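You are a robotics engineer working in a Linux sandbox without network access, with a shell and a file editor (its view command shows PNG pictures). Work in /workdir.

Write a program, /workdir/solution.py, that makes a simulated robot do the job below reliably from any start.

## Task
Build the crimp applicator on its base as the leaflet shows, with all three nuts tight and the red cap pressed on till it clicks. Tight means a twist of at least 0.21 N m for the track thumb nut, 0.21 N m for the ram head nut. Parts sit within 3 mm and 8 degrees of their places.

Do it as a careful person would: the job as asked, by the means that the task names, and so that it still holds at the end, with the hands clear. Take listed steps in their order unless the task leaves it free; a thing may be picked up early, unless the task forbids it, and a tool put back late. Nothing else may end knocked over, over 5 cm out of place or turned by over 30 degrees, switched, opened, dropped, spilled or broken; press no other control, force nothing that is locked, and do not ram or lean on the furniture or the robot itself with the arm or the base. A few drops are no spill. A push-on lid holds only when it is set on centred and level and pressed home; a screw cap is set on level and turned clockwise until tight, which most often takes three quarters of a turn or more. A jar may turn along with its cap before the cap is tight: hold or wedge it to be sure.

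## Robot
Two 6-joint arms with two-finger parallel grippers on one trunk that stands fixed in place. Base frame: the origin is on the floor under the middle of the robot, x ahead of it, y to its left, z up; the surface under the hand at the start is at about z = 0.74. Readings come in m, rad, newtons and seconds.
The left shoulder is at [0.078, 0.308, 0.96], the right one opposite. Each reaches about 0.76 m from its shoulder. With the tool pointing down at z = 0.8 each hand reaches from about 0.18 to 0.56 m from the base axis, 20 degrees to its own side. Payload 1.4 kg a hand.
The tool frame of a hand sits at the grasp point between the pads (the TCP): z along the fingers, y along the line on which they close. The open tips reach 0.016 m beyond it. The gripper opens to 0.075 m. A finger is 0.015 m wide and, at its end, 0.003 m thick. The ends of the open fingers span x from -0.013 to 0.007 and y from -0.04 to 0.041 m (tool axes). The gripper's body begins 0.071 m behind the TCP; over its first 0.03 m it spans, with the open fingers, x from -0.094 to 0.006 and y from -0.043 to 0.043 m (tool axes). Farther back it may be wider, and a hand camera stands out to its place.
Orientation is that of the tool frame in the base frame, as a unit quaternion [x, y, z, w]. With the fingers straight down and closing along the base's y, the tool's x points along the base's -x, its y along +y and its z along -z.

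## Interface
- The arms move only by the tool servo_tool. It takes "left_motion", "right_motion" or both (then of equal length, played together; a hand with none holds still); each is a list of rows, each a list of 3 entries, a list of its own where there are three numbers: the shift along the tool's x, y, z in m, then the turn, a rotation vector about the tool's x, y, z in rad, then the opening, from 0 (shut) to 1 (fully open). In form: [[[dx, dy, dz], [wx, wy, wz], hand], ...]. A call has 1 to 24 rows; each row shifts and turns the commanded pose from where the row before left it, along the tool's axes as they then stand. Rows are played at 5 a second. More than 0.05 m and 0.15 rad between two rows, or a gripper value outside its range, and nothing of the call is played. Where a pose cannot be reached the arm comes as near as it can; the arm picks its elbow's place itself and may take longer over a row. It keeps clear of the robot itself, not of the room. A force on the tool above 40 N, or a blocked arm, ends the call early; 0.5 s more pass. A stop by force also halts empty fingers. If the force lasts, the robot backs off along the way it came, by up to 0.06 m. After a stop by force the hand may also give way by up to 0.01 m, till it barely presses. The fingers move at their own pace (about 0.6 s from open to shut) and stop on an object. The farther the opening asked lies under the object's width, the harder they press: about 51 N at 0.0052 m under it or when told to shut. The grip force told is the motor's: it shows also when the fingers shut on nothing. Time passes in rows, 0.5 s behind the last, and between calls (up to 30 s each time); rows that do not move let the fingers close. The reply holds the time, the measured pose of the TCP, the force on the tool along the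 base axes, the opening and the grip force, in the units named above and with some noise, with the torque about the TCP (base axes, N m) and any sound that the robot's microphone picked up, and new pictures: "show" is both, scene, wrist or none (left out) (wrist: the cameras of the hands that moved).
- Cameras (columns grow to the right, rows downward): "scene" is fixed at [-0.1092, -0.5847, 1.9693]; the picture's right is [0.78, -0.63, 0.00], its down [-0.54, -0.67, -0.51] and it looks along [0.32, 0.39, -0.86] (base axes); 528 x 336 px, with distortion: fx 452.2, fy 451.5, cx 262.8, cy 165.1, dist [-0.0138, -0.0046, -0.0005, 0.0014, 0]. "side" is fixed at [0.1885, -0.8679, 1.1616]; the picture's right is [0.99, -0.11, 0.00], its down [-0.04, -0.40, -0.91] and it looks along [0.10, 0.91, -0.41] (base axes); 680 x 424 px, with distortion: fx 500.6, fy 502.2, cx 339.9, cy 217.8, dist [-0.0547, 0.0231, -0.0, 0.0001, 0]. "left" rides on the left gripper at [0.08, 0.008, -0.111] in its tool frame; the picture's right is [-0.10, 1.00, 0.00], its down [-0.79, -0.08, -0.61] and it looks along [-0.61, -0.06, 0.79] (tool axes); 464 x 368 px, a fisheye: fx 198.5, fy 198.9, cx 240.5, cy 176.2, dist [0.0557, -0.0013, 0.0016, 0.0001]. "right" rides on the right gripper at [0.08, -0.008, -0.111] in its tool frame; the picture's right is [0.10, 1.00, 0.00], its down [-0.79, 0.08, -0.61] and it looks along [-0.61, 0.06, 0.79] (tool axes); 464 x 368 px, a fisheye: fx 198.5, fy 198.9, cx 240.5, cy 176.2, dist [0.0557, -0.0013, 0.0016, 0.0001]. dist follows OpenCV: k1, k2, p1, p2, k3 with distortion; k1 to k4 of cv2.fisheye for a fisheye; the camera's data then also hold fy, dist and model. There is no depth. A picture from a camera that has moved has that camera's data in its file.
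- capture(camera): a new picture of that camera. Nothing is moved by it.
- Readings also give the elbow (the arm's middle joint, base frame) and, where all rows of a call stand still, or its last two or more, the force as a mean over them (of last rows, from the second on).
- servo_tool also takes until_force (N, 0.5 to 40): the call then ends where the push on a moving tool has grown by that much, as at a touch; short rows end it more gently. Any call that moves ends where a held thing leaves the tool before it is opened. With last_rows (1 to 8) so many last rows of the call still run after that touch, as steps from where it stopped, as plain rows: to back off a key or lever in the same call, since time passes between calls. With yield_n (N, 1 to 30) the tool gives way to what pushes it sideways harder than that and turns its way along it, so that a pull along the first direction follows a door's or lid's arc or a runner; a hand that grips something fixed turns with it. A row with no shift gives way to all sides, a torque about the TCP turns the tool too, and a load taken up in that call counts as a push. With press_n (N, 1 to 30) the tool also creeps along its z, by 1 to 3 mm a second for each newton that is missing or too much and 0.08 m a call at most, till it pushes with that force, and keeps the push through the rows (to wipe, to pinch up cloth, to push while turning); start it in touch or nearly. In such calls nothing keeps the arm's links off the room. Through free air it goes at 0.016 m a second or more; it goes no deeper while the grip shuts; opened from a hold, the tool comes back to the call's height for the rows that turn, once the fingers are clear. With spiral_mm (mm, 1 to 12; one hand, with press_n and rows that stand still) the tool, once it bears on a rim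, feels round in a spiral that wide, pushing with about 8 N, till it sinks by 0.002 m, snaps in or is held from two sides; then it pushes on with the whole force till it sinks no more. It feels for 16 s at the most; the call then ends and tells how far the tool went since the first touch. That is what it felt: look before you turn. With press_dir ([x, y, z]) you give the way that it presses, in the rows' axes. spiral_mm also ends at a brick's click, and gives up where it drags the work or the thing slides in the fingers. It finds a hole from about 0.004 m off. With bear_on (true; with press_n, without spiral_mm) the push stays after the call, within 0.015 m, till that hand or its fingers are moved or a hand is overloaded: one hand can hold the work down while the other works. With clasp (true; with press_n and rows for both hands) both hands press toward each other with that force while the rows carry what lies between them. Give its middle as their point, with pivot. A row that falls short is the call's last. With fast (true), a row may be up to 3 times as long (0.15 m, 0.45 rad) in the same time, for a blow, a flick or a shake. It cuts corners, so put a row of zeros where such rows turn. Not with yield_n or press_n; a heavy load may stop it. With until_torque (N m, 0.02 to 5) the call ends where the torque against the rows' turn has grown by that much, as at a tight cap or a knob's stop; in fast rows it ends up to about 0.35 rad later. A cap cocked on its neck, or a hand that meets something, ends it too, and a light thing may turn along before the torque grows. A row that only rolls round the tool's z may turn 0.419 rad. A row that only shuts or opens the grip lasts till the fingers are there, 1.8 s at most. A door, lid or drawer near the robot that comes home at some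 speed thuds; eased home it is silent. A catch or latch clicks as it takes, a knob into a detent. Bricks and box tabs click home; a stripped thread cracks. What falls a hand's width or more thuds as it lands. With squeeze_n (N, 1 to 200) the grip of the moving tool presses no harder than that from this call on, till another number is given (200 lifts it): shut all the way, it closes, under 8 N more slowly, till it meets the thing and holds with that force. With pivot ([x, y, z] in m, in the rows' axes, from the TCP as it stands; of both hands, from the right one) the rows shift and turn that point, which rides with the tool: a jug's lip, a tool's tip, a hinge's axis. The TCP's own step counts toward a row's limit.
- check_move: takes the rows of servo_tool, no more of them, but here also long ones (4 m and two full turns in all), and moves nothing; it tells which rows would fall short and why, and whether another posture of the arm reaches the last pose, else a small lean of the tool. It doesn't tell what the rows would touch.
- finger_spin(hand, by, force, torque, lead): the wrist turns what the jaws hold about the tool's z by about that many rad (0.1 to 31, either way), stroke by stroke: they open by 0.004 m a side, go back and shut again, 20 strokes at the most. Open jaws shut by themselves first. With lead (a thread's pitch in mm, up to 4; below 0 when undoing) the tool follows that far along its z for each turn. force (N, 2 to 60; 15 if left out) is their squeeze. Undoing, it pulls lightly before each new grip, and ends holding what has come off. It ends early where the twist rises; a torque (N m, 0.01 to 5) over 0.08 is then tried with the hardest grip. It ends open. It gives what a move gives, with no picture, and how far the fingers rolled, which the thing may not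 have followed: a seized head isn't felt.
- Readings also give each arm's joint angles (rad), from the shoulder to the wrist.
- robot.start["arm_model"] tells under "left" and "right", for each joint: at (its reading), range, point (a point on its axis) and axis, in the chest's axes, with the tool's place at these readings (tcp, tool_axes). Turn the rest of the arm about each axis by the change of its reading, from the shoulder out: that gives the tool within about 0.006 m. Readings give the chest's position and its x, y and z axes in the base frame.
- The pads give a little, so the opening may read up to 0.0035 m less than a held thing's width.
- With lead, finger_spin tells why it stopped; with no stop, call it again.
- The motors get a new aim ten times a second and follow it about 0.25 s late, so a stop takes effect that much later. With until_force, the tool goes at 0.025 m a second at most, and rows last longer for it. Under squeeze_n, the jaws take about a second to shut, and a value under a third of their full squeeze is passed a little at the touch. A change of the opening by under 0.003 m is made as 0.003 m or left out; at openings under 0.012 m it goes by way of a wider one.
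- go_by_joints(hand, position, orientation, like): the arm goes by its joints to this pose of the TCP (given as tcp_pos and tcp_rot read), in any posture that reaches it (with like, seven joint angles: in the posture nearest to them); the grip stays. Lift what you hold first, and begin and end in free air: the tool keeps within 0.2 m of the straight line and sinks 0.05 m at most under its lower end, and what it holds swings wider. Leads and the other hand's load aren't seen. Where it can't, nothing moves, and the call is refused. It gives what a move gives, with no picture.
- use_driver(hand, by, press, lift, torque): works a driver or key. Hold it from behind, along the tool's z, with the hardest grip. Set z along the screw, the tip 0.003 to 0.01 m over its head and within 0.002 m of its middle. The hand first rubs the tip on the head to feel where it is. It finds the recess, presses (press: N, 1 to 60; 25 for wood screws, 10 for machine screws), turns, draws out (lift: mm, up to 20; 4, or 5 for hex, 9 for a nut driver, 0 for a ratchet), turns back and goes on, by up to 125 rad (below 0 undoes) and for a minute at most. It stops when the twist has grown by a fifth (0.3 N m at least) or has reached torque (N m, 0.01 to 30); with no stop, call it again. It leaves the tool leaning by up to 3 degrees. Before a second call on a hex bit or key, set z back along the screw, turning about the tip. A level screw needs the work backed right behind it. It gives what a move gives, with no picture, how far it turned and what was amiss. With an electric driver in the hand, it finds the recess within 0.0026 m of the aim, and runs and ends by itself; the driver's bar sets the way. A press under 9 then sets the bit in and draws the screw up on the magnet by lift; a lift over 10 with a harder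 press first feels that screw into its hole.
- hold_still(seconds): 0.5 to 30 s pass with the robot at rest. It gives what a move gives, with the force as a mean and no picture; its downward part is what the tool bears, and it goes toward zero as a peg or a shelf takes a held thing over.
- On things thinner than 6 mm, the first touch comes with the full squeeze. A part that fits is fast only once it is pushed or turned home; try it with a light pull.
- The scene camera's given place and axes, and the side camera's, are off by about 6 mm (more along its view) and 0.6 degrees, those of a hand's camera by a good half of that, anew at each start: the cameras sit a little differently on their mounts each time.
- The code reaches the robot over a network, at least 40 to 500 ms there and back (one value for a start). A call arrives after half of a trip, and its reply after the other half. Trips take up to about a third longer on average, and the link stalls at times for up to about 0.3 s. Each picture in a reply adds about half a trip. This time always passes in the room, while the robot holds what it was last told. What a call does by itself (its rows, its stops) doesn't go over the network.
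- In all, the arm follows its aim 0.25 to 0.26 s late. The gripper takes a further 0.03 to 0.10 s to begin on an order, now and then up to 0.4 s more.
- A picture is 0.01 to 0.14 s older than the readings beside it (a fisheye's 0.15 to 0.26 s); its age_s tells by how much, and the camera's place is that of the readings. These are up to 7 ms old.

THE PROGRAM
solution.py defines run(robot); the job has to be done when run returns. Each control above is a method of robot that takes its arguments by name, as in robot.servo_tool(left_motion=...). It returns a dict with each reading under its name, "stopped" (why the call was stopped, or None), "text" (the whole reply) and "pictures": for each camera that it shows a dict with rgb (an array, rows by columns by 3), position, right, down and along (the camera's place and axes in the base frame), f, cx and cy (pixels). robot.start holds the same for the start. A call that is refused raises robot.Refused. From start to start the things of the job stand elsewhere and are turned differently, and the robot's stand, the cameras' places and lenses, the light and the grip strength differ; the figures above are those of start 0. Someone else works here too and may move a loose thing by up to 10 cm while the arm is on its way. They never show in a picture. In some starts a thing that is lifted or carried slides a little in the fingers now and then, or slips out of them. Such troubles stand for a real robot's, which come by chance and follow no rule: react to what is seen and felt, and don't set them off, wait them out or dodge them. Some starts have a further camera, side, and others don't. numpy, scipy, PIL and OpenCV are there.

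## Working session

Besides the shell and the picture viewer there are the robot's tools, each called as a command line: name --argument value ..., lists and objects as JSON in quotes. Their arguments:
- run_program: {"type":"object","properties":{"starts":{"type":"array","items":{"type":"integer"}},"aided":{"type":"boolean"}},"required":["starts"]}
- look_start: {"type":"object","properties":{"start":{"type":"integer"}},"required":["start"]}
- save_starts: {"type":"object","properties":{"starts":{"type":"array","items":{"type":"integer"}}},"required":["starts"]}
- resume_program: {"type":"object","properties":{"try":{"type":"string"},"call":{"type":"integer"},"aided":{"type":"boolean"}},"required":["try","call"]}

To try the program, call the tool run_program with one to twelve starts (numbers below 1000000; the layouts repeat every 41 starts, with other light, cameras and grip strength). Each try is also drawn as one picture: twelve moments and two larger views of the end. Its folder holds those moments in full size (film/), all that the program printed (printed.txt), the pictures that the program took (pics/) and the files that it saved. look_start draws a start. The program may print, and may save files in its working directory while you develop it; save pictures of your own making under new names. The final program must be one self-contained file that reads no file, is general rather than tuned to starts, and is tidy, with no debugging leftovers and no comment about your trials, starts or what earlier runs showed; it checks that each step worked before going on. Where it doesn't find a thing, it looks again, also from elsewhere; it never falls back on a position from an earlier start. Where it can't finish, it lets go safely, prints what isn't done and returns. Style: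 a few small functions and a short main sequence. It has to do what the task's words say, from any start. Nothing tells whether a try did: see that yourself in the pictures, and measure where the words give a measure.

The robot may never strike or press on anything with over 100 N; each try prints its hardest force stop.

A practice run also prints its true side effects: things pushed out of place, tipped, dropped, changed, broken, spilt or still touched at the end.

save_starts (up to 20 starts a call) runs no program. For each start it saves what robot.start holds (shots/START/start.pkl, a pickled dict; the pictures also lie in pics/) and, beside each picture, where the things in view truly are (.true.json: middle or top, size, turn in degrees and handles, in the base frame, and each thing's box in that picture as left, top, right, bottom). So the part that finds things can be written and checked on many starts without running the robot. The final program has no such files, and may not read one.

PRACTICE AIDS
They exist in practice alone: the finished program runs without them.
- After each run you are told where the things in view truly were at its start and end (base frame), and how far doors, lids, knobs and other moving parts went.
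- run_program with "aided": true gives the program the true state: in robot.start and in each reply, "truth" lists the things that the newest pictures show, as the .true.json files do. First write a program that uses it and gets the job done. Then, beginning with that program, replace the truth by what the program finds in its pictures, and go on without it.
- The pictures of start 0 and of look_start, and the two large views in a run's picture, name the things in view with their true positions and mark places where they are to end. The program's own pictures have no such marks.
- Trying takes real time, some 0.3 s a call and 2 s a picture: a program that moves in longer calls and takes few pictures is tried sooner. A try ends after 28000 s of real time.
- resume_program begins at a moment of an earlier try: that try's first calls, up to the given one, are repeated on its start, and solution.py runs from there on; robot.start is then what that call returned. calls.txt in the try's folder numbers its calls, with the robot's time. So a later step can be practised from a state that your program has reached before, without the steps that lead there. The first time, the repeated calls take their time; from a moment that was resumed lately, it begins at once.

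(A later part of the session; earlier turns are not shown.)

```bash
cd /workdir && ls && wc -l src/*.py && cat final.py && cat build.py && cat dev/main.py && cat src/z_run.py
```

```text
build.py
dev
final.py
pics
runs
shots
solution.py
src
src_bak_049
src_bak_050
src_bak_054
src_bak_056
start0
up.py
v
   266 src/a_geometry.py
   227 src/b_models.py
   101 src/c_hand.py
   203 src/d_vision.py
   284 src/e_arm.py
   194 src/f_calibrate.py
   109 src/g_bench.py
   249 src/h_finding.py
   244 src/i_planning.py
   250 src/j_looking.py
    75 src/k_dragging.py
   133 src/l_handling.py
   241 src/m_mounting.py
   104 src/n_screwing.py
    98 src/p_job.py
    14 src/z_run.py
  2792 total
"""Writes the tidy solution.py: the sources without their debugging calls."""
import ast, glob, sys, builtins
DEBUG = {"note", "show", "record", "note_parts", "held_truth"}
text = "".join(open(p).read() for p in sorted(glob.glob("/workdir/src/[a-z]_*.py")))

def is_debug(node):
    if isinstance(node, ast.Expr):
        call = node.value.body if isinstance(node.value, ast.IfExp) else node.value
        return isinstance(call, ast.Call) and isinstance(call.func, ast.Name) and call.func.id in DEBUG
    return isinstance(node, (ast.If, ast.For)) and not node.orelse and all(map(is_debug, node.body))

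drop = {n for node in ast.walk(ast.parse(text)) if is_debug(node) for n in range(node.lineno, node.end_lineno + 1)}
text = "".join(line for n, line in enumerate(text.splitlines(True), 1) if n not in drop)
tree = ast.parse(text)
open(sys.argv[1] if len(sys.argv) > 1 else "/workdir/solution.py", "w").write(text)
loads = [n.id for n in ast.walk(tree) if isinstance(n, ast.Name) and isinstance(n.ctx, ast.Load)]
attrs = {n.attr for n in ast.walk(tree) if isinstance(n, ast.Attribute) and isinstance(n.ctx, ast.Load)}
stores = {n.id for n in ast.walk(tree) if isinstance(n, ast.Name) and isinstance(n.ctx, ast.Store)}
defs = {n.name for n in ast.walk(tree) if isinstance(n, (ast.FunctionDef, ast.ClassDef))}
imports = {(a.asname or a.name) for n in ast.walk(tree) if isinstance(n, (ast.Import, ast.ImportFrom)) for a in n.names}
args = {n.arg for n in ast.walk(tree) if isinstance(n, ast.arg)} | {n.name for n in ast.walk(tree) if isinstance(n, ast.ExceptHandler)}
print("lines", text.count("\n"), "longest", max(map(len, text.splitlines())))
print("undefined", set(loads) - stores - defs - imports - args - set(dir(builtins)))
print("never used", (stores | defs | imports) - set(loads) - attrs - {"_", "run", "__init__"})
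print("attributes never read", {n.attr for n in ast.walk(tree) if isinstance(n, ast.Attribute) and isinstance(n.ctx, ast.Store)} - attrs)
for f in ast.walk(tree):
    if isinstance(f, ast.FunctionDef):
        names = [n for n in ast.walk(f) if isinstance(n, ast.Name)]
        unused = ({n.id for n in names if isinstance(n.ctx, ast.Store)} | {a.arg for a in f.args.args}) - {n.id for n in names if isinstance(n.ctx, ast.Load)} - {"_", "self"}
        if unused: print("  unused in", f.name, unused)
import sys,glob
parts=sorted(glob.glob('/workdir/src/[a-y]_*.py'))
text=''.join(open(p).read() for p in parts)
main=sys.argv[1] if len(sys.argv)>1 else None
dev=open('/workdir/dev/devtools.py').read()
open('/workdir/dev/core.py','w').write(text+dev)
if main: open('/workdir/solution.py','w').write(text+dev+open(main).read())


def run(robot):
    robot = Counted(robot)
    pickle.dump(robot.start.get("truth"), open("truth.pkl", "wb"))
    arms = [Arm(robot, "left"), Arm(robot, "right")]
    bench = Bench(arms, calibrate(arms))
    checkpoint("start", bench)
    work(bench)


def work(bench, last=20):
    try:
        for number, step in enumerate(STEPS[:last]):
            if step not in bench.seated:
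                carry_out(bench, step)
                checkpoint(str(number), bench)
        print("done")
    except Trouble as trouble:
        print("NOT DONE", trouble)
    leave(bench)
    note("END")


def run(robot):
    arms, bench, to_do = [Arm(robot, "left"), Arm(robot, "right")], None, list(STEPS)
    try:
        bench = Bench(arms, calibrate(arms))
        while to_do:
            carry_out(bench, to_do[0])
            to_do.pop(0)
        print("The applicator is built: the cap has clicked and the three nuts are tight.")
    except Trouble as trouble:
        print(f"Stopped, as {trouble}. Not done: {', '.join(step.kind.name for step in to_do)}.")
    if bench:
        leave(bench)
```

```bash
cd /workdir && python final.py && wc solution.py && cp solution.py final_v1.py && cp -r src src_bak_060 && grep -n -i -E "start ?[0-9]|trial|debug|truth|pickle|open\(|run [0-9]" solution.py | head -20
```

```text
lines 2743 longest 128
undefined set()
never used set()
attributes never read set()
  2743  17581 141488 solution.py
881:        """The room of the joints for these poses, by the motors' readings and in truth."""
```

run_program --starts '[200,201,202,203,204,205,206,207,208,209]' --aided false

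```text
start 200: the program ran to its end; ended at 1784 s after 806 calls; force stops 0; side effects: none; picture: runs/060_start200/film.png
truly, at the start (base frame, m): applicator base middle [0.475, -0.015, 0.778], turned -92.0 degrees; track spacer middle [0.306, 0.22, 0.756], turned -7.0 degrees; drag washer middle [0.395, 0.21, 0.752], turned -90.0 degrees; track spacer middle [0.301, 0.16, 0.756], turned -92.0 degrees; drag washer middle [0.331, 0.12, 0.752], turned -19.0 degrees; feed track middle [0.34, 0.305, 0.753], turned -90.0 degrees; strip guide middle [0.443, 0.288, 0.752], turned -56.0 degrees; pivot bush middle [0.527, 0.21, 0.754], turned -90.0 degrees; feed lever middle [0.488, 0.387, 0.752], turned -68.0 degrees; applicator ram middle [0.486, -0.225, 0.8], turned -90.0 degrees; wire anvil middle [0.264, -0.299, 0.749], turned -178.0 degrees; wire crimper middle [0.527, -0.315, 0.779], turned -90.0 degrees; insulation anvil middle [0.506, -0.438, 0.761], turned 140.0 degrees; insulation crimper middle [0.527, -0.385, 0.779], turned -90.0 degrees; wire dial middle [0.399, -0.264, 0.753], turned -2.0 degrees; insulation dial middle [0.309, -0.234, 0.753], turned -144.0 degrees
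truly, at the end (base frame, m): applicator base middle [0.475, -0.015, 0.778], turned -92.0 degrees; track spacer middle [0.46, 0.006, 0.766], turned -135.0 degrees; drag washer middle [0.462, 0.066, 0.794], turned 170.0 degrees; track spacer middle [0.462, 0.066, 0.766], turned -7.0 degrees; drag washer middle [0.46, 0.005, 0.794], turned 175.0 degrees; feed track middle [0.46, 0.025, 0.779], turned -92.0 degrees; strip guide middle [0.461, 0.035, 0.786], turned -92.0 degrees; pivot bush middle [0.512, 0.054, 0.764], turned 82.0 degrees; feed lever middle [0.512, 0.027, 0.775], turned -92.0 degrees; applicator ram middle [0.477, -0.065, 0.824], turned -92.0 degrees; wire anvil middle [0.47, -0.064, 0.773], turned -92.0 degrees; wire crimper middle [0.47, -0.065, 0.827], turned -92.0 degrees; insulation anvil middle [0.448, -0.064, 0.773], turned -92.0 degrees; insulation crimper middle [0.448, -0.064, 0.826], turned -92.0 degrees; wire dial middle [0.504, -0.065, 0.847], turned -66.0 degrees; insulation dial middle [0.504, -0.065, 0.857], turned 139.0 degrees
red cap: the left arm was stopped
The applicator is built: the cap has clicked and the three nuts are tight.

start 201: the program ran to its end; ended at 1580 s after 751 calls; force stops 0; side effects: none; picture: runs/060_start201/film.png
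truly, at the start (base frame, m): applicator base middle [0.485, 0.02, 0.778], turned -90.0 degrees; track spacer middle [0.335, 0.26, 0.756], turned -90.0 degrees; drag washer middle [0.397, 0.243, 0.752], turned 79.0 degrees; track spacer middle [0.291, 0.175, 0.752], turned -166.0 degrees; drag washer middle [0.359, 0.185, 0.752], turned -70.0 degrees; feed track middle [0.292, 0.355, 0.751], turned 90.0 degrees; strip guide middle [0.41, 0.355, 0.752], turned -90.0 degrees; pivot bush middle [0.532, 0.205, 0.754], turned 174.0 degrees; feed lever middle [0.504, 0.34, 0.753], turned 4.0 degrees; applicator ram middle [0.486, -0.175, 0.8], turned -90.0 degrees; wire anvil middle [0.321, -0.177, 0.761], turned -50.0 degrees; wire crimper middle [0.527, -0.265, 0.779], turned -90.0 degrees; insulation anvil middle [0.282, -0.282, 0.753], turned 137.0 degrees; insulation crimper middle [0.527, -0.335, 0.779], turned -90.0 degrees; wire dial middle [0.384, -0.122, 0.751], turned -105.0 degrees; insulation dial middle [0.408, -0.19, 0.753], turned 18.0 degrees
truly, at the end (base frame, m): applicator base middle [0.485, 0.02, 0.778], turned -90.0 degrees; track spacer middle [0.47, 0.1, 0.766], turned -7.0 degrees; drag washer middle [0.469, 0.1, 0.794], turned -106.0 degrees; track spacer middle [0.47, 0.04, 0.766], turned 54.0 degrees; drag washer middle [0.47, 0.04, 0.794], turned 106.0 degrees; feed track middle [0.469, 0.059, 0.779], turned -90.0 degrees; strip guide middle [0.47, 0.069, 0.786], turned 90.0 degrees; pivot bush middle [0.522, 0.09, 0.764], turned 153.0 degrees; feed lever middle [0.521, 0.064, 0.775], turned -90.0 degrees; applicator ram middle [0.49, -0.029, 0.824], turned -92.0 degrees; wire anvil middle [0.482, -0.03, 0.773], turned 91.0 degrees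; wire crimper middle [0.482, -0.029, 0.827], turned -91.0 degrees; insulation anvil middle [0.46, -0.03, 0.773], turned -90.0 degrees; insulation crimper middle [0.46, -0.029, 0.827], turned -92.0 degrees; wire dial middle [0.517, -0.029, 0.847], turned 164.0 degrees; insulation dial middle [0.516, -0.029, 0.857], turned 92.0 degrees
The applicator is built: the cap has clicked and the three nuts are tight.

start 202: the program ran to its end; ended at 1800 s after 789 calls; force stops 0; side effects: none; picture: runs/060_start202/film.png
truly, at the start (base frame, m): applicator base middle [0.477, -0.054, 0.778], turned -87.0 degrees; track spacer middle [0.323, 0.146, 0.756], turned -78.0 degrees; drag washer middle [0.395, 0.16, 0.752], turned -90.0 degrees; track spacer middle [0.491, 0.327, 0.756], turned -116.0 degrees; drag washer middle [0.296, 0.089, 0.75], turned 128.0 degrees; feed track middle [0.34, 0.255, 0.753], turned -90.0 degrees; strip guide middle [0.41, 0.255, 0.752], turned -90.0 degrees; pivot bush middle [0.527, 0.16, 0.754], turned -90.0 degrees; feed lever middle [0.546, 0.228, 0.753], turned -45.0 degrees; applicator ram middle [0.486, -0.275, 0.8], turned -90.0 degrees; wire anvil middle [0.373, -0.243, 0.761], turned -81.0 degrees; wire crimper middle [0.527, -0.365, 0.779], turned -90.0 degrees; insulation anvil middle [0.279, -0.454, 0.753], turned -26.0 degrees; insulation crimper middle [0.527, -0.435, 0.779], turned -90.0 degrees; wire dial middle [0.308, -0.359, 0.753], turned 176.0 degrees; insulation dial middle [0.399, -0.301, 0.753], turned 53.0 degrees
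truly, at the end (base frame, m): applicator base middle [0.477, -0.054, 0.778], turned -87.0 degrees; track spacer middle [0.46, -0.035, 0.766], turned -98.0 degrees; drag washer middle [0.457, 0.026, 0.794], turned -131.0 degrees; track spacer middle [0.457, 0.026, 0.766], turned 22.0 degrees; drag washer middle [0.461, -0.035, 0.794], turned -84.0 degrees; feed track middle [0.459, -0.015, 0.779], turned -87.0 degrees; strip guide middle [0.459, -0.004, 0.786], turned -87.0 degrees; pivot bush middle [0.509, 0.018, 0.764], turned 96.0 degrees; feed lever middle [0.51, -0.009, 0.775], turned -87.0 degrees; applicator ram middle [0.484, -0.103, 0.824], turned -88.0 degrees; wire anvil middle [0.477, -0.104, 0.773], turned -88.0 degrees; wire crimper middle [0.476, -0.103, 0.827], turned 92.0 degrees; insulation anvil middle [0.454, -0.105, 0.773], turned 94.0 degrees; insulation crimper middle [0.454, -0.104, 0.827], turned -88.0 degrees; wire dial middle [0.51, -0.102, 0.847], turned 106.0 degrees; insulation dial middle [0.51, -0.102, 0.857], turned -107.0 degrees
track spacer: the track spacer is not under the hand
track spacer: the track spacer is not where it was
The applicator is built: the cap has clicked and the three nuts are tight.

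start 203: the program ran to its end; ended at 2203 s after 853 calls; force stops 0; side effects: none; picture: runs/060_start203/film.png
truly, at the start (base frame, m): applicator base middle [0.485, 0.07, 0.778], turned -90.0 degrees; track spacer middle [0.312, 0.315, 0.756], turned 122.0 degrees; drag washer middle [0.395, 0.31, 0.752], turned -90.0 degrees; track spacer middle [0.355, 0.223, 0.756], turned 52.0 degrees; drag washer middle [0.326, 0.269, 0.752], turned 122.0 degrees; feed track middle [0.34, 0.405, 0.753], turned -90.0 degrees; strip guide middle [0.41, 0.405, 0.752], turned -90.0 degrees; pivot bush middle [0.534, 0.227, 0.754], turned -136.0 degrees; feed lever middle [0.575, 0.367, 0.752], turned -173.0 degrees; applicator ram middle [0.425, -0.161, 0.761], turned 91.0 degrees; wire anvil middle [0.377, -0.049, 0.744], turned 155.0 degrees; wire crimper middle [0.527, -0.215, 0.779], turned -90.0 degrees; insulation anvil middle [0.431, -0.23, 0.761], turned -102.0 degrees; insulation crimper middle [0.527, -0.285, 0.779], turned -90.0 degrees; wire dial middle [0.359, -0.17, 0.753], turned 106.0 degrees; insulation dial middle [0.289, -0.194, 0.75], turned 14.0 degrees
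truly, at the end (base frame, m): applicator base middle [0.485, 0.07, 0.778], turned -90.0 degrees; track spacer middle [0.47, 0.09, 0.766], turned 14.0 degrees; drag washer middle [0.47, 0.15, 0.794], turned -128.0 degrees; track spacer middle [0.469, 0.15, 0.766], turned 136.0 degrees; drag washer middle [0.47, 0.09, 0.794], turned 9.0 degrees; feed track middle [0.469, 0.11, 0.779], turned -90.0 degrees; strip guide middle [0.47, 0.12, 0.786], turned 90.0 degrees; pivot bush middle [0.52, 0.14, 0.764], turned -142.0 degrees; feed lever middle [0.521, 0.114, 0.775], turned -90.0 degrees; applicator ram middle [0.49, 0.02, 0.824], turned -91.0 degrees; wire anvil middle [0.482, 0.02, 0.773], turned 90.0 degrees; wire crimper middle [0.481, 0.021, 0.827], turned -91.0 degrees; insulation anvil middle [0.46, 0.02, 0.773], turned -90.0 degrees; insulation crimper middle [0.459, 0.021, 0.826], turned -91.0 degrees; wire dial middle [0.516, 0.02, 0.847], turned 152.0 degrees; insulation dial middle [0.516, 0.02, 0.857], turned -167.0 degrees
head nut: the right arm was stopped
The applicator is built: the cap has clicked and the three nuts are tight.

start 204: the program ran to its end; ended at 2504 s after 1111 calls; force stops 0; side effects: none; picture: runs/060_start204/film.png
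truly, at the start (base frame, m): applicator base middle [0.579, -0.015, 0.778], turned -91.0 degrees; track spacer middle [0.389, 0.206, 0.748], turned 91.0 degrees; drag washer middle [0.495, 0.21, 0.752], turned -90.0 degrees; track spacer middle [0.572, 0.328, 0.756], turned -32.0 degrees; drag washer middle [0.495, 0.15, 0.752], turned -90.0 degrees; feed track middle [0.44, 0.305, 0.753], turned -90.0 degrees; strip guide middle [0.51, 0.305, 0.752], turned -90.0 degrees; pivot bush middle [0.709, 0.081, 0.746], turned -138.0 degrees; feed lever middle [0.654, 0.273, 0.753], turned -37.0 degrees; applicator ram middle [0.586, -0.225, 0.8], turned -90.0 degrees; wire anvil middle [0.434, -0.273, 0.761], turned -128.0 degrees; wire crimper middle [0.627, -0.315, 0.779], turned -90.0 degrees; insulation anvil middle [0.409, -0.459, 0.753], turned -140.0 degrees; insulation crimper middle [0.627, -0.385, 0.779], turned -90.0 degrees; wire dial middle [0.486, -0.184, 0.753], turned -119.0 degrees; insulation dial middle [0.483, -0.274, 0.753], turned 26.0 degrees
truly, at the end (base frame, m): applicator base middle [0.579, -0.015, 0.778], turned -91.0 degrees; track spacer middle [0.566, 0.065, 0.766], turned 44.0 degrees; drag washer middle [0.565, 0.066, 0.794], turned -79.0 degrees; track spacer middle [0.564, 0.005, 0.766], turned -70.0 degrees; drag washer middle [0.565, 0.006, 0.794], turned -139.0 degrees; feed track middle [0.564, 0.024, 0.779], turned -91.0 degrees; strip guide middle [0.565, 0.035, 0.786], turned -91.0 degrees; pivot bush middle [0.616, 0.054, 0.764], turned -139.0 degrees; feed lever middle [0.616, 0.028, 0.775], turned -91.0 degrees; applicator ram middle [0.583, -0.064, 0.824], turned -92.0 degrees; wire anvil middle [0.575, -0.065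, 0.773], turned -90.0 degrees; wire crimper middle [0.575, -0.064, 0.827], turned -92.0 degrees; insulation anvil middle [0.553, -0.065, 0.773], turned -91.0 degrees; insulation crimper middle [0.553, -0.063, 0.826], turned -92.0 degrees; wire dial middle [0.609, -0.065, 0.847], turned -74.0 degrees; insulation dial middle [0.609, -0.066, 0.857], turned 88.0 degrees
feed lever: the feed lever does not go in
feed lever: the feed lever does not go in
feed lever: the feed lever does not go in
The applicator is built: the cap has clicked and the three nuts are tight.

start 205: the program ran to its end; ended at 1732 s after 830 calls; force stops 0; side effects: none; picture: runs/060_start205/film.png
truly, at the start (base frame, m): applicator base middle [0.435, 0.02, 0.778], turned -90.0 degrees; track spacer middle [0.285, 0.26, 0.756], turned -90.0 degrees; drag washer middle [0.361, 0.272, 0.752], turned 148.0 degrees; track spacer middle [0.355, 0.213, 0.756], turned -45.0 degrees; drag washer middle [0.251, 0.209, 0.752], turned 81.0 degrees; feed track middle [0.266, 0.334, 0.753], turned 31.0 degrees; strip guide middle [0.36, 0.355, 0.752], turned -90.0 degrees; pivot bush middle [0.477, 0.26, 0.754], turned -90.0 degrees; feed lever middle [0.431, 0.416, 0.753], turned -139.0 degrees; applicator ram middle [0.387, -0.196, 0.761], turned -66.0 degrees; wire anvil middle [0.429, -0.166, 0.761], turned -96.0 degrees; wire crimper middle [0.477, -0.265, 0.779], turned -90.0 degrees; insulation anvil middle [0.252, -0.327, 0.761], turned -137.0 degrees; insulation crimper middle [0.477, -0.335, 0.779], turned -90.0 degrees; wire dial middle [0.293, -0.138, 0.753], turned -130.0 degrees; insulation dial middle [0.26, -0.205, 0.753], turned 51.0 degrees
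truly, at the end (base frame, m): applicator base middle [0.435, 0.02, 0.778], turned -90.0 degrees; track spacer middle [0.42, 0.1, 0.766], turned -24.0 degrees; drag washer middle [0.42, 0.04, 0.794], turned 31.0 degrees; track spacer middle [0.42, 0.04, 0.766], turned -167.0 degrees; drag washer middle [0.42, 0.101, 0.794], turned -155.0 degrees; feed track middle [0.419, 0.06, 0.779], turned -90.0 degrees; strip guide middle [0.42, 0.07, 0.786], turned 90.0 degrees; pivot bush middle [0.471, 0.09, 0.764], turned 54.0 degrees; feed lever middle [0.47, 0.064, 0.775], turned -90.0 degrees; applicator ram middle [0.44, -0.029, 0.824], turned -92.0 degrees; wire anvil middle [0.432, -0.03, 0.773], turned -88.0 degrees; wire crimper middle [0.432, -0.029, 0.827], turned -92.0 degrees; insulation anvil middle [0.41, -0.03, 0.773], turned -90.0 degrees; insulation crimper middle [0.41, -0.028, 0.827], turned -91.0 degrees; wire dial middle [0.467, -0.03, 0.847], turned 121.0 degrees; insulation dial middle [0.466, -0.03, 0.857], turned 103.0 degrees
track spacer: the track spacer is not where it was
ram: the right arm can't go straight there
The applicator is built: the cap has clicked and the three nuts are tight.

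start 206: the program ran to its end; ended at 2047 s after 911 calls; force stops 0; side effects: none; picture: runs/060_start206/film.png
truly, at the start (base frame, m): applicator base middle [0.485, 0.07, 0.778], turned -90.0 degrees; track spacer middle [0.335, 0.31, 0.756], turned -90.0 degrees; drag washer middle [0.395, 0.31, 0.752], turned -90.0 degrees; track spacer middle [0.377, 0.21, 0.752], turned 23.0 degrees; drag washer middle [0.484, 0.23, 0.752], turned -103.0 degrees; feed track middle [0.34, 0.405, 0.753], turned -90.0 degrees; strip guide middle [0.41, 0.405, 0.752], turned -90.0 degrees; pivot bush middle [0.58, 0.181, 0.746], turned -12.0 degrees; feed lever middle [0.499, 0.382, 0.753], turned -4.0 degrees; applicator ram middle [0.308, -0.067, 0.758], turned -26.0 degrees; wire anvil middle [0.493, -0.191, 0.761], turned -22.0 degrees; wire crimper middle [0.527, -0.215, 0.779], turned -90.0 degrees; insulation anvil middle [0.281, -0.304, 0.753], turned -89.0 degrees; insulation crimper middle [0.527, -0.285, 0.779], turned -90.0 degrees; wire dial middle [0.337, -0.194, 0.753], turned 39.0 degrees; insulation dial middle [0.409, -0.175, 0.753], turned 119.0 degrees
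truly, at the end (base frame, m): applicator base middle [0.485, 0.07, 0.778], turned -90.0 degrees; drag washer middle [0.47, 0.15, 0.794], turned 53.0 degrees; track spacer middle [0.47, 0.09, 0.766], turned 117.0 degrees; drag washer middle [0.469, 0.09, 0.794], turned -99.0 degrees; feed track middle [0.469, 0.109, 0.779], turned -90.0 degrees; strip guide middle [0.47, 0.12, 0.786], turned 90.0 degrees; pivot bush middle [0.521, 0.14, 0.764], turned -18.0 degrees; feed lever middle [0.521, 0.114, 0.775], turned -90.0 degrees; applicator ram middle [0.49, 0.021, 0.824], turned -92.0 degrees; wire anvil middle [0.482, 0.02, 0.773], turned -90.0 degrees; wire crimper middle [0.482, 0.021, 0.827], turned -92.0 degrees; insulation anvil middle [0.46, 0.02, 0.773], turned -90.0 degrees; insulation crimper middle [0.46, 0.022, 0.827], turned -92.0 degrees; wire dial middle [0.516, 0.021, 0.847], turned 103.0 degrees; insulation dial middle [0.516, 0.021, 0.857], turned 179.0 degrees; finger guard middle [0.436, 0.02, 0.793], turned -90.0 degrees
feed lever: the feed lever is not under the hand
feed lever: the feed lever is not where it was
ram: the ram does not go in
ram: the ram does not go in
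The applicator is built: the cap has clicked and the three nuts are tight.

start 207: the program ran to its end; ended at 2005 s after 944 calls; force stops 0; side effects: none; picture: runs/060_start207/film.png
truly, at the start (base frame, m): applicator base middle [0.535, -0.03, 0.778], turned -90.0 degrees; track spacer middle [0.329, 0.302, 0.75], turned -103.0 degrees; drag washer middle [0.449, 0.232, 0.752], turned 8.0 degrees; track spacer middle [0.339, 0.19, 0.752], turned -147.0 degrees; drag washer middle [0.568, 0.266, 0.752], turned 170.0 degrees; feed track middle [0.39, 0.305, 0.753], turned -90.0 degrees; strip guide middle [0.46, 0.305, 0.752], turned -90.0 degrees; pivot bush middle [0.577, 0.21, 0.754], turned -90.0 degrees; feed lever middle [0.527, 0.129, 0.753], turned 153.0 degrees; applicator ram middle [0.445, -0.243, 0.77], turned -165.0 degrees; wire anvil middle [0.521, -0.189, 0.761], turned 117.0 degrees; wire crimper middle [0.577, -0.315, 0.779], turned -90.0 degrees; insulation anvil middle [0.339, -0.424, 0.753], turned -123.0 degrees; insulation crimper middle [0.577, -0.385, 0.779], turned -90.0 degrees; wire dial middle [0.429, -0.15, 0.745], turned 31.0 degrees; insulation dial middle [0.348, -0.171, 0.75], turned -23.0 degrees
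truly, at the end (base frame, m): applicator base middle [0.535, -0.03, 0.778], turned -90.0 degrees; track spacer middle [0.52, -0.01, 0.766], turned -4.0 degrees; drag washer middle [0.52, -0.01, 0.794], turned -56.0 degrees; track spacer middle [0.52, 0.05, 0.766], turned 78.0 degrees; drag washer middle [0.52, 0.05, 0.794], turned -10.0 degrees; feed track middle [0.519, 0.008, 0.779], turned -90.0 degrees; strip guide middle [0.52, 0.02, 0.786], turned -90.0 degrees; pivot bush middle [0.571, 0.04, 0.764], turned -81.0 degrees; feed lever middle [0.571, 0.013, 0.775], turned -90.0 degrees; applicator ram middle [0.539, -0.08, 0.824], turned -90.0 degrees; wire anvil middle [0.532, -0.08, 0.773], turned 90.0 degrees; wire crimper middle [0.531, -0.08, 0.826], turned -90.0 degrees; insulation anvil middle [0.51, -0.08, 0.773], turned -91.0 degrees; insulation crimper middle [0.509, -0.08, 0.826], turned -90.0 degrees; wire dial middle [0.565, -0.08, 0.847], turned -49.0 degrees; insulation dial middle [0.565, -0.079, 0.857], turned -96.0 degrees
pivot bush: the left arm can't reach there
feed track: the left arm can't reach there
drag washer: the left arm was stopped
insulation crimper: the right arm was stopped
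The applicator is built: the cap has clicked and the three nuts are tight.

start 208: the program ran to its end; ended at 2309 s after 975 calls; force stops 0; side effects: none; picture: runs/060_start208/film.png
truly, at the start (base frame, m): applicator base middle [0.485, -0.03, 0.778], turned -90.0 degrees; track spacer middle [0.313, 0.197, 0.756], turned 60.0 degrees; drag washer middle [0.403, 0.211, 0.752], turned -87.0 degrees; track spacer middle [0.461, 0.393, 0.752], turned -59.0 degrees; drag washer middle [0.327, 0.118, 0.752], turned 35.0 degrees; feed track middle [0.343, 0.302, 0.753], turned -87.0 degrees; strip guide middle [0.413, 0.306, 0.752], turned -87.0 degrees; pivot bush middle [0.631, 0.026, 0.746], turned -115.0 degrees; feed lever middle [0.515, 0.251, 0.753], turned 11.0 degrees; applicator ram middle [0.486, -0.225, 0.8], turned -90.0 degrees; wire anvil middle [0.425, -0.295, 0.761], turned -31.0 degrees; wire crimper middle [0.527, -0.315, 0.779], turned -90.0 degrees; insulation anvil middle [0.308, -0.342, 0.761], turned -99.0 degrees; insulation crimper middle [0.527, -0.385, 0.779], turned -90.0 degrees; wire dial middle [0.304, -0.253, 0.753], turned 156.0 degrees; insulation dial middle [0.413, -0.221, 0.753], turned 80.0 degrees
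truly, at the end (base frame, m): applicator base middle [0.485, -0.03, 0.778], turned -90.0 degrees; track spacer middle [0.47, 0.05, 0.766], turned 147.0 degrees; drag washer middle [0.47, -0.01, 0.794], turned -135.0 degrees; track spacer middle [0.47, -0.01, 0.766], turned 172.0 degrees; drag washer middle [0.47, 0.05, 0.794], turned 59.0 degrees; feed track middle [0.469, 0.01, 0.779], turned -90.0 degrees; strip guide middle [0.47, 0.021, 0.786], turned -90.0 degrees; pivot bush middle [0.521, 0.039, 0.764], turned -113.0 degrees; feed lever middle [0.521, 0.014, 0.775], turned -90.0 degrees; applicator ram middle [0.49, -0.079, 0.824], turned -91.0 degrees; wire anvil middle [0.482, -0.08, 0.773], turned -90.0 degrees; wire crimper middle [0.481, -0.079, 0.827], turned -91.0 degrees; insulation anvil middle [0.46, -0.08, 0.773], turned 90.0 degrees; insulation crimper middle [0.459, -0.078, 0.827], turned -91.0 degrees; wire dial middle [0.516, -0.079, 0.847], turned 68.0 degrees; insulation dial middle [0.517, -0.08, 0.857], turned -5.0 degrees
wire anvil: the right arm was stopped
feed lever: the feed lever has moved
wire crimper: the right arm was stopped
insulation crimper: the right arm was stopped
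The applicator is built: the cap has clicked and the three nuts are tight.

start 209: the program ran to its end; ended at 1895 s after 776 calls; force stops 0; side effects: none; picture: runs/060_start209/film.png
truly, at the start (base frame, m): applicator base middle [0.432, 0.125, 0.778], turned -91.0 degrees; track spacer middle [0.289, 0.376, 0.756], turned -154.0 degrees; drag washer middle [0.345, 0.36, 0.752], turned -90.0 degrees; track spacer middle [0.269, 0.327, 0.756], turned -12.0 degrees; drag washer middle [0.323, 0.265, 0.749], turned -67.0 degrees; feed track middle [0.255, 0.456, 0.753], turned 176.0 degrees; strip guide middle [0.36, 0.455, 0.752], turned -90.0 degrees; pivot bush middle [0.477, 0.36, 0.754], turned -90.0 degrees; feed lever middle [0.455, 0.509, 0.753], turned 44.0 degrees; applicator ram middle [0.436, -0.075, 0.8], turned -90.0 degrees; wire anvil middle [0.359, 0.0, 0.749], turned 92.0 degrees; wire crimper middle [0.477, -0.165, 0.779], turned -90.0 degrees; insulation anvil middle [0.265, -0.178, 0.761], turned 60.0 degrees; insulation crimper middle [0.477, -0.235, 0.779], turned -90.0 degrees; wire dial middle [0.264, -0.073, 0.753], turned -17.0 degrees; insulation dial middle [0.316, -0.135, 0.753], turned 56.0 degrees
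truly, at the end (base frame, m): applicator base middle [0.432, 0.125, 0.778], turned -91.0 degrees; track spacer middle [0.417, 0.146, 0.766], turned -124.0 degrees; drag washer middle [0.418, 0.206, 0.794], turned -2.0 degrees; track spacer middle [0.418, 0.206, 0.766], turned 16.0 degrees; drag washer middle [0.417, 0.146, 0.794], turned -70.0 degrees; feed track middle [0.417, 0.165, 0.779], turned -91.0 degrees; strip guide middle [0.418, 0.176, 0.786], turned 89.0 degrees; pivot bush middle [0.469, 0.195, 0.764], turned -114.0 degrees; feed lever middle [0.468, 0.168, 0.775], turned -91.0 degrees; applicator ram middle [0.436, 0.076, 0.824], turned -92.0 degrees; wire anvil middle [0.428, 0.075, 0.773], turned -91.0 degrees; wire crimper middle [0.428, 0.076, 0.827], turned -92.0 degrees; insulation anvil middle [0.406, 0.075, 0.773], turned 90.0 degrees; insulation crimper middle [0.406, 0.077, 0.827], turned -92.0 degrees; wire dial middle [0.462, 0.075, 0.847], turned 50.0 degrees; insulation dial middle [0.462, 0.075, 0.857], turned 79.0 degrees
The applicator is built: the cap has clicked and the three nuts are tight.
```

```bash
cd /workdir && ls runs/060_start200 runs/060_start200/film && head -5 runs/060_start200/calls.txt | cut -c1-300 && grep -n "was stopped" src/*.py
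```

```text
runs/060_start200:
calls.txt
film
film.png
pics
printed.txt
solution.py

runs/060_start200/film:
00_0s.png
01_57s.png
02_103s.png
03_177s.png
04_292s.png
05_411s.png
06_643s.png
07_837s.png
08_1032s.png
09_1272s.png
10_1487s.png
11_1784s.png
1 0.8 s go_by_joints
2 2.6 s servo_tool
3 3.4 s go_by_joints
4 5.7 s servo_tool
5 9.6 s servo_tool
src/e_arm.py:180:            raise Surprise(f"the {self.side} arm was stopped")
src/e_arm.py:203:            raise Trouble(f"the {self.side} arm was stopped")
```

View /workdir/runs/060_start200/film.png

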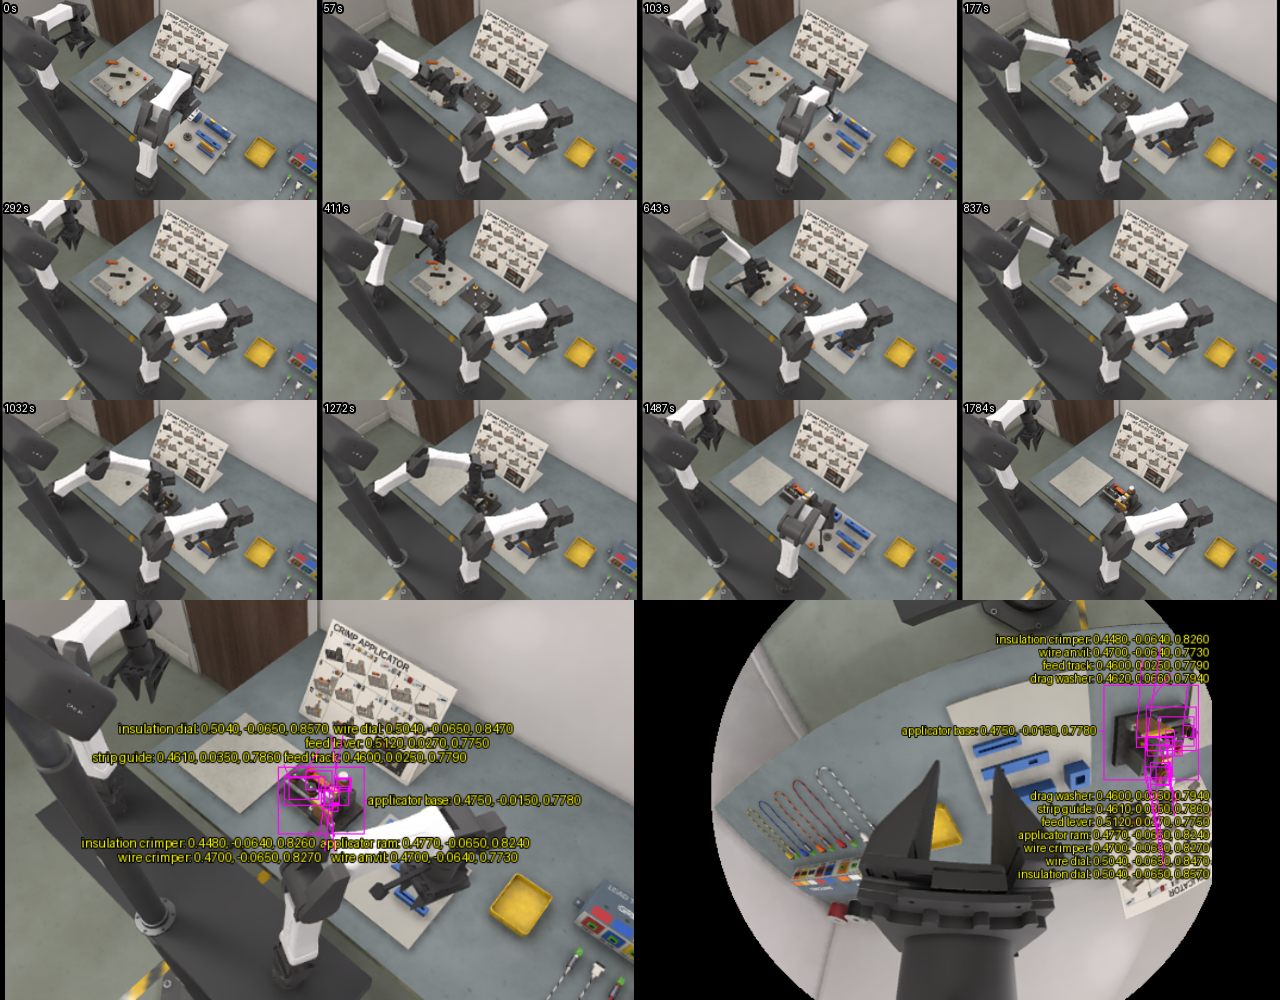

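```bash
cd /workdir && sed -n 95,284p src/e_arm.py; awk '{print $4,$5,$6,$7,$8,$9,$10,$11,$12,$13,$14,$15,$16,$17,$18}' runs/060_start*/calls.txt | sed 's/[0-9.]\+/N/g' | sort | uniq -c | sort -rn | head -20
```

```text
    def wariness(self, hands):
        """What it costs to hold the hand again as it was held when things went wrong."""
        return sum(2.0 * (norm(apart[:, :2, 3]) < 0.045) * (norm(apart[:, :3, :3].reshape(-1, 9)) < 0.3)
                   for apart in (hands - bad for bad in self.setbacks))

    @property
    def hand(self):
        return self.hand_at(self.joints, self.slack)

    @property
    def mount(self):
        return nudged(self.told_mount, self.tuning[24:])

    def would_see(self, hands, points):
        """For each pose of the open hand and each point: whether the camera would have it in its picture."""
        local, sight = carry(inverse(hands), points).reshape(-1, 3), self.sight.moved(self.mount)
        shown = sight.within(sight.project(local), 12)
        shown[shown] = ~hidden(sight.eye, local[shown], hand_shape(75).planes, -3 * MM)
        return shown.reshape(len(hands), -1)

    def body(self):
        """The hand and what it holds, as things in the room."""
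        things = [(hand_with_camera(round(self.width / MM)), self.hand)]
        return things + [(self.load.shape, self.hand @ self.load.in_hand)] if self.load else things

    def zones(self):
        return [(LINK_ZONE, at) for at in links(self.sign, self.joints)] + [(HAND_ZONE, self.hand)]

    def look(self):
        """A picture from the hand's camera, taken again if the arm had not come to rest."""
        for _ in range(4):
            before = self.joints
            reply = self.call("servo_tool", **{self.side + "_motion": [[[0, 0, 0], [0, 0, 0], self.grip]]}, show="wrist")
            self.read(reply)
            if np.abs(self.joints - before).max() < 0.5 * DEG:
                break
            note("  not at rest", (self.joints - before) / DEG)
        picture = reply["pictures"][self.side]
        record(self, reply)
        riders = [(hand_shape(round(self.width / MM)), self.hand)]
        if self.load:
            riders.append((self.load.shape, self.hand @ self.load.in_hand))
        return View(picture, self.hand @ self.mount, riders)

    def send(self, aims, grip=None, rest=2, **options):
        """Plays the motor aims as rows, with one grip for all or one for each. Returns whether all were played."""
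        targets = list(forward(self.sign, np.reshape(aims, (-1, 6))))
        grips = np.clip(np.broadcast_to(self.grip if grip is None else grip, max(len(targets), 1)), 0, 1).tolist()
        limits = np.array([0.048, 0.145]) * (3 if options.get("fast") else 1)
        last, rows, self.grip, self.stop = self.aim, [], grips[-1], ""
        for target, opening in zip(targets, grips):
            start, way = last, gap(target, last)
            count = int((norm(way.reshape(2, 3)) / limits).max()) + 1
            for i in range(count):
                following = nudged(start, way * (i + 1) / count)
                last, step = following, gap(inverse(last) @ following, np.eye(4)).round(7)
                rows.append([step[:3].tolist(), step[3:].tolist(), opening])
        rows += [[[0, 0, 0], [0, 0, 0], self.grip]] * rest
        for first in range(0, len(rows), 24):
            reply = self.call("servo_tool", **{self.side + "_motion": rows[first:first + 24]}, **options)
            if reply["stopped"] or "short" in reply["text"]:
                note("stopped:", reply["stopped"], [line for line in reply["text"].split("\n") if "short" in line])
                self.read(reply)
                self.aim, self.grip, self.stop = forward(self.sign, self.joints), grips[0], reply["stopped"] or ""
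                self.anchor(forward(self.sign, self.aim_for(self.joints)))
                return False
        self.aim, self.reply = last, reply
        return True

    def anchor(self, aim):
        """Aims the motors at a pose near by, so that the commanded pose is known exactly."""
        like = np.insert(self.joints * [self.sign, 1, 1, 1, self.sign, self.sign] + [0, 0, 0, 0, np.pi / 2, 0], 2, 0)
        with contextlib.suppress(Trouble):
            self.read(self.call("go_by_joints", hand=self.side, position=aim[:3, 3].tolist(), like=like.tolist(),
                                orientation=Rotation.from_matrix(aim[:3, :3]).as_quat().tolist()))
            self.aim, self.adrift = aim, 0

    def follow(self, path, grip=None, rest=2, free=True, push=0.0):
        """Moves through the joint angles of the path, with the aims leading by the joints' friction."""
        aims, last, way = [], self.joints, np.zeros(6)
        for joints in path:
            moving = np.abs(joints - last) > 0.03 * DEG
            way, last = np.where(moving, np.sign(joints - last), way), np.where(moving, joints, last)
            aims.append(self.aim_for(joints) + way * FRICTION)
        if not self.send(np.array(aims) + push, grip, rest):
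            raise Surprise(f"the {self.side} arm was stopped")
        for joints in path[:-1]:
            self.pass_through(joints)
        self.read(self.reply)
        if self.load and self.width < 2 * MM:
            raise Surprise(f"the {self.load.kind.name} has left the fingers")
        if free:
            self.droop = np.clip(self.droop + 0.4 * (path[-1] - self.joints), -1.5 * DEG, 1.5 * DEG)

    def strain(self, joints, force):
        """How far the aims must lead the joints for the hand to bear on something with this force."""
        return jacobian(self.sign, joints)[:3].T @ force / STIFFNESS

    def aim_for(self, joints):
        """The aims that hold the joints at these angles against the weight of the arm and its load."""
        return joints + self.droop + (self.strain(joints, self.load.kind.weight * UP) if self.load else 0)

    def bear(self, joints, force, shake=0):
        """Pushes toward the posture with the force, shaking the joints loose so many times."""
        lead = self.strain(joints, force)
        aim = self.aim_for(joints) + lead + FRICTION * SHOULDER * np.sign(lead)
        signs = np.array([(1, 0, 1, -1, 1, 1), (1, 0, -1, 1, -1, -1), (-1, 0, -1, 1, -1, 1), (-1, 0, 1, -1, 1, -1)] * shake)
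        if not self.send([aim, *(aim + signs.reshape(-1, 6) * (2 * FRICTION + 0.3 * DEG)), aim], rest=1):
            raise Trouble(f"the {self.side} arm was stopped")
        self.read(self.reply)

    def straight(self, start, goal, pace):
        """The joint angles along a straight line of the hand."""
        step = gap(goal, start)
        count = int(max(norm(step[:3]) / pace, norm(step[3:]) / 0.12)) + 1
        path = self.joints_for(nudged(start, np.arange(1, count + 1)[:, None] / count * step))
        if self.room(path).min() < -0.04:
            raise Trouble(f"the {self.side} arm can't go straight there")
        return path

    def glide(self, goal, pace=10 * MM, **options):
        self.follow(self.straight(self.hand_at(self.joints), goal, pace), **options)

    def open_to(self, width, rest=3, **options):
        self.send([], width / OPENING, rest, **options)
        self.read(self.reply)

    def bulk(self, joints, things, width=None, limit=15 * MM):
        """How far the hand and its load stay from the things in these postures."""
        hands = self.hand_at(joints)
        room = clearance(hand_with_camera(round((width or self.width) / MM)), hands, things, limit)
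        if self.load:
            room = np.minimum(room, clearance(self.load.shape, hands @ self.load.in_hand, things, limit))
        return room

    def between(self, start, goal, pace):
        hands = forward(self.sign, np.linspace(start, goal, 9))
        steps = gap(hands[1:], hands[:-1])
        count = max(*8 * norm(steps.reshape(-1, 2, 3)).max(0) / (pace, 0.13), np.abs(goal - start).max() / 0.11)
        return np.linspace(start, goal, int(count) + 2)[1:]

    def exits(self, joints):
        """Postures over this one: straight up if that is in reach, else by raising the shoulder."""
        heights = np.array([0.03, 0.06, 0.1, 0.14, 0.2])
        over = self.joints_for(raised(self.hand_at(joints), heights))
        lifted = np.clip(joints + heights[:, None] / 0.45 * [0, -1, 0, 1, 0, 0], JOINT_LOW, JOINT_HIGH)
        return np.where(self.room(over)[:, None] > 0.02, over, lifted)

    def route(self, goal, things, width):
        """The shortest chain of postures that leads clear of the things."""
        hubs = [PARKED + [swing * self.sign, 0, 0, 0, 0, 0] for swing in (-0.5, 0, 0.45)]
        stops = np.array([self.joints, goal, *self.exits(self.joints), *self.exits(goal), *hubs, *self.trail])
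        places = self.hand_at(stops)[:, :3, 3]
        lengths = norm(places[:, None] - places) + 0.05 * norm(stops[:, None] - stops) + 0.01
        end_rooms, clear = self.bulk(stops[:2], things, width) - 1.5 * MM, set()
        while True:
            before, chain = dijkstra(lengths, indices=1, return_predecessors=True)[1], [0]
            if before[0] < 0:
                raise Trouble(f"the {self.side} arm finds no clear way")
            while chain[-1] != 1:
                chain.append(before[chain[-1]])
            for a, b in sorted(set(zip(chain, chain[1:])) - clear):
                leg = self.between(stops[a], stops[b], 12 * MM)
                from_ends = norm(self.hand_at(leg)[:, None, :3, 3] - places[:2])
                needed = np.minimum(14 * MM, (end_rooms + 0.15 * np.maximum(from_ends - 0.03, 0)).min(1))
                if (self.bulk(leg, things, width) < needed).any():
                    lengths[a, b] = lengths[b, a] = np.inf
                    break
                clear.add((a, b))
            else:
                return stops[chain]

    def travel(self, goal, things, width=None):
        """Goes to the posture by a way that stays clear of the things, and opens to the width as it arrives."""
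        if self.room(goal) < -0.02:
            raise Trouble(f"the {self.side} arm can't reach there")
        self.errand = self.hand_at(goal)
        if self.adrift > 6:
            self.anchor(self.aim)
        if width and width < self.width - 3 * MM:
            self.open_to(width, rest=1)
        stops, path = self.route(goal, things, self.width), []
        for a, b in zip(stops, stops[1:]):
            path += [*self.between(a, b, 0.03), b]
        grips = np.full(len(path), self.grip)
        if width and width > self.width + 3 * MM:
            cramped = np.flatnonzero(self.bulk(np.array(path[:-2] or path), things, width) < 10 * MM)
            grips[min(cramped.max(initial=-1) + 2, len(path) - 1):] = width / OPENING
        self.trail = stops
        self.follow(path, grips, rest=0)
   7989 servo_tool              
    757 go_by_joints              
```

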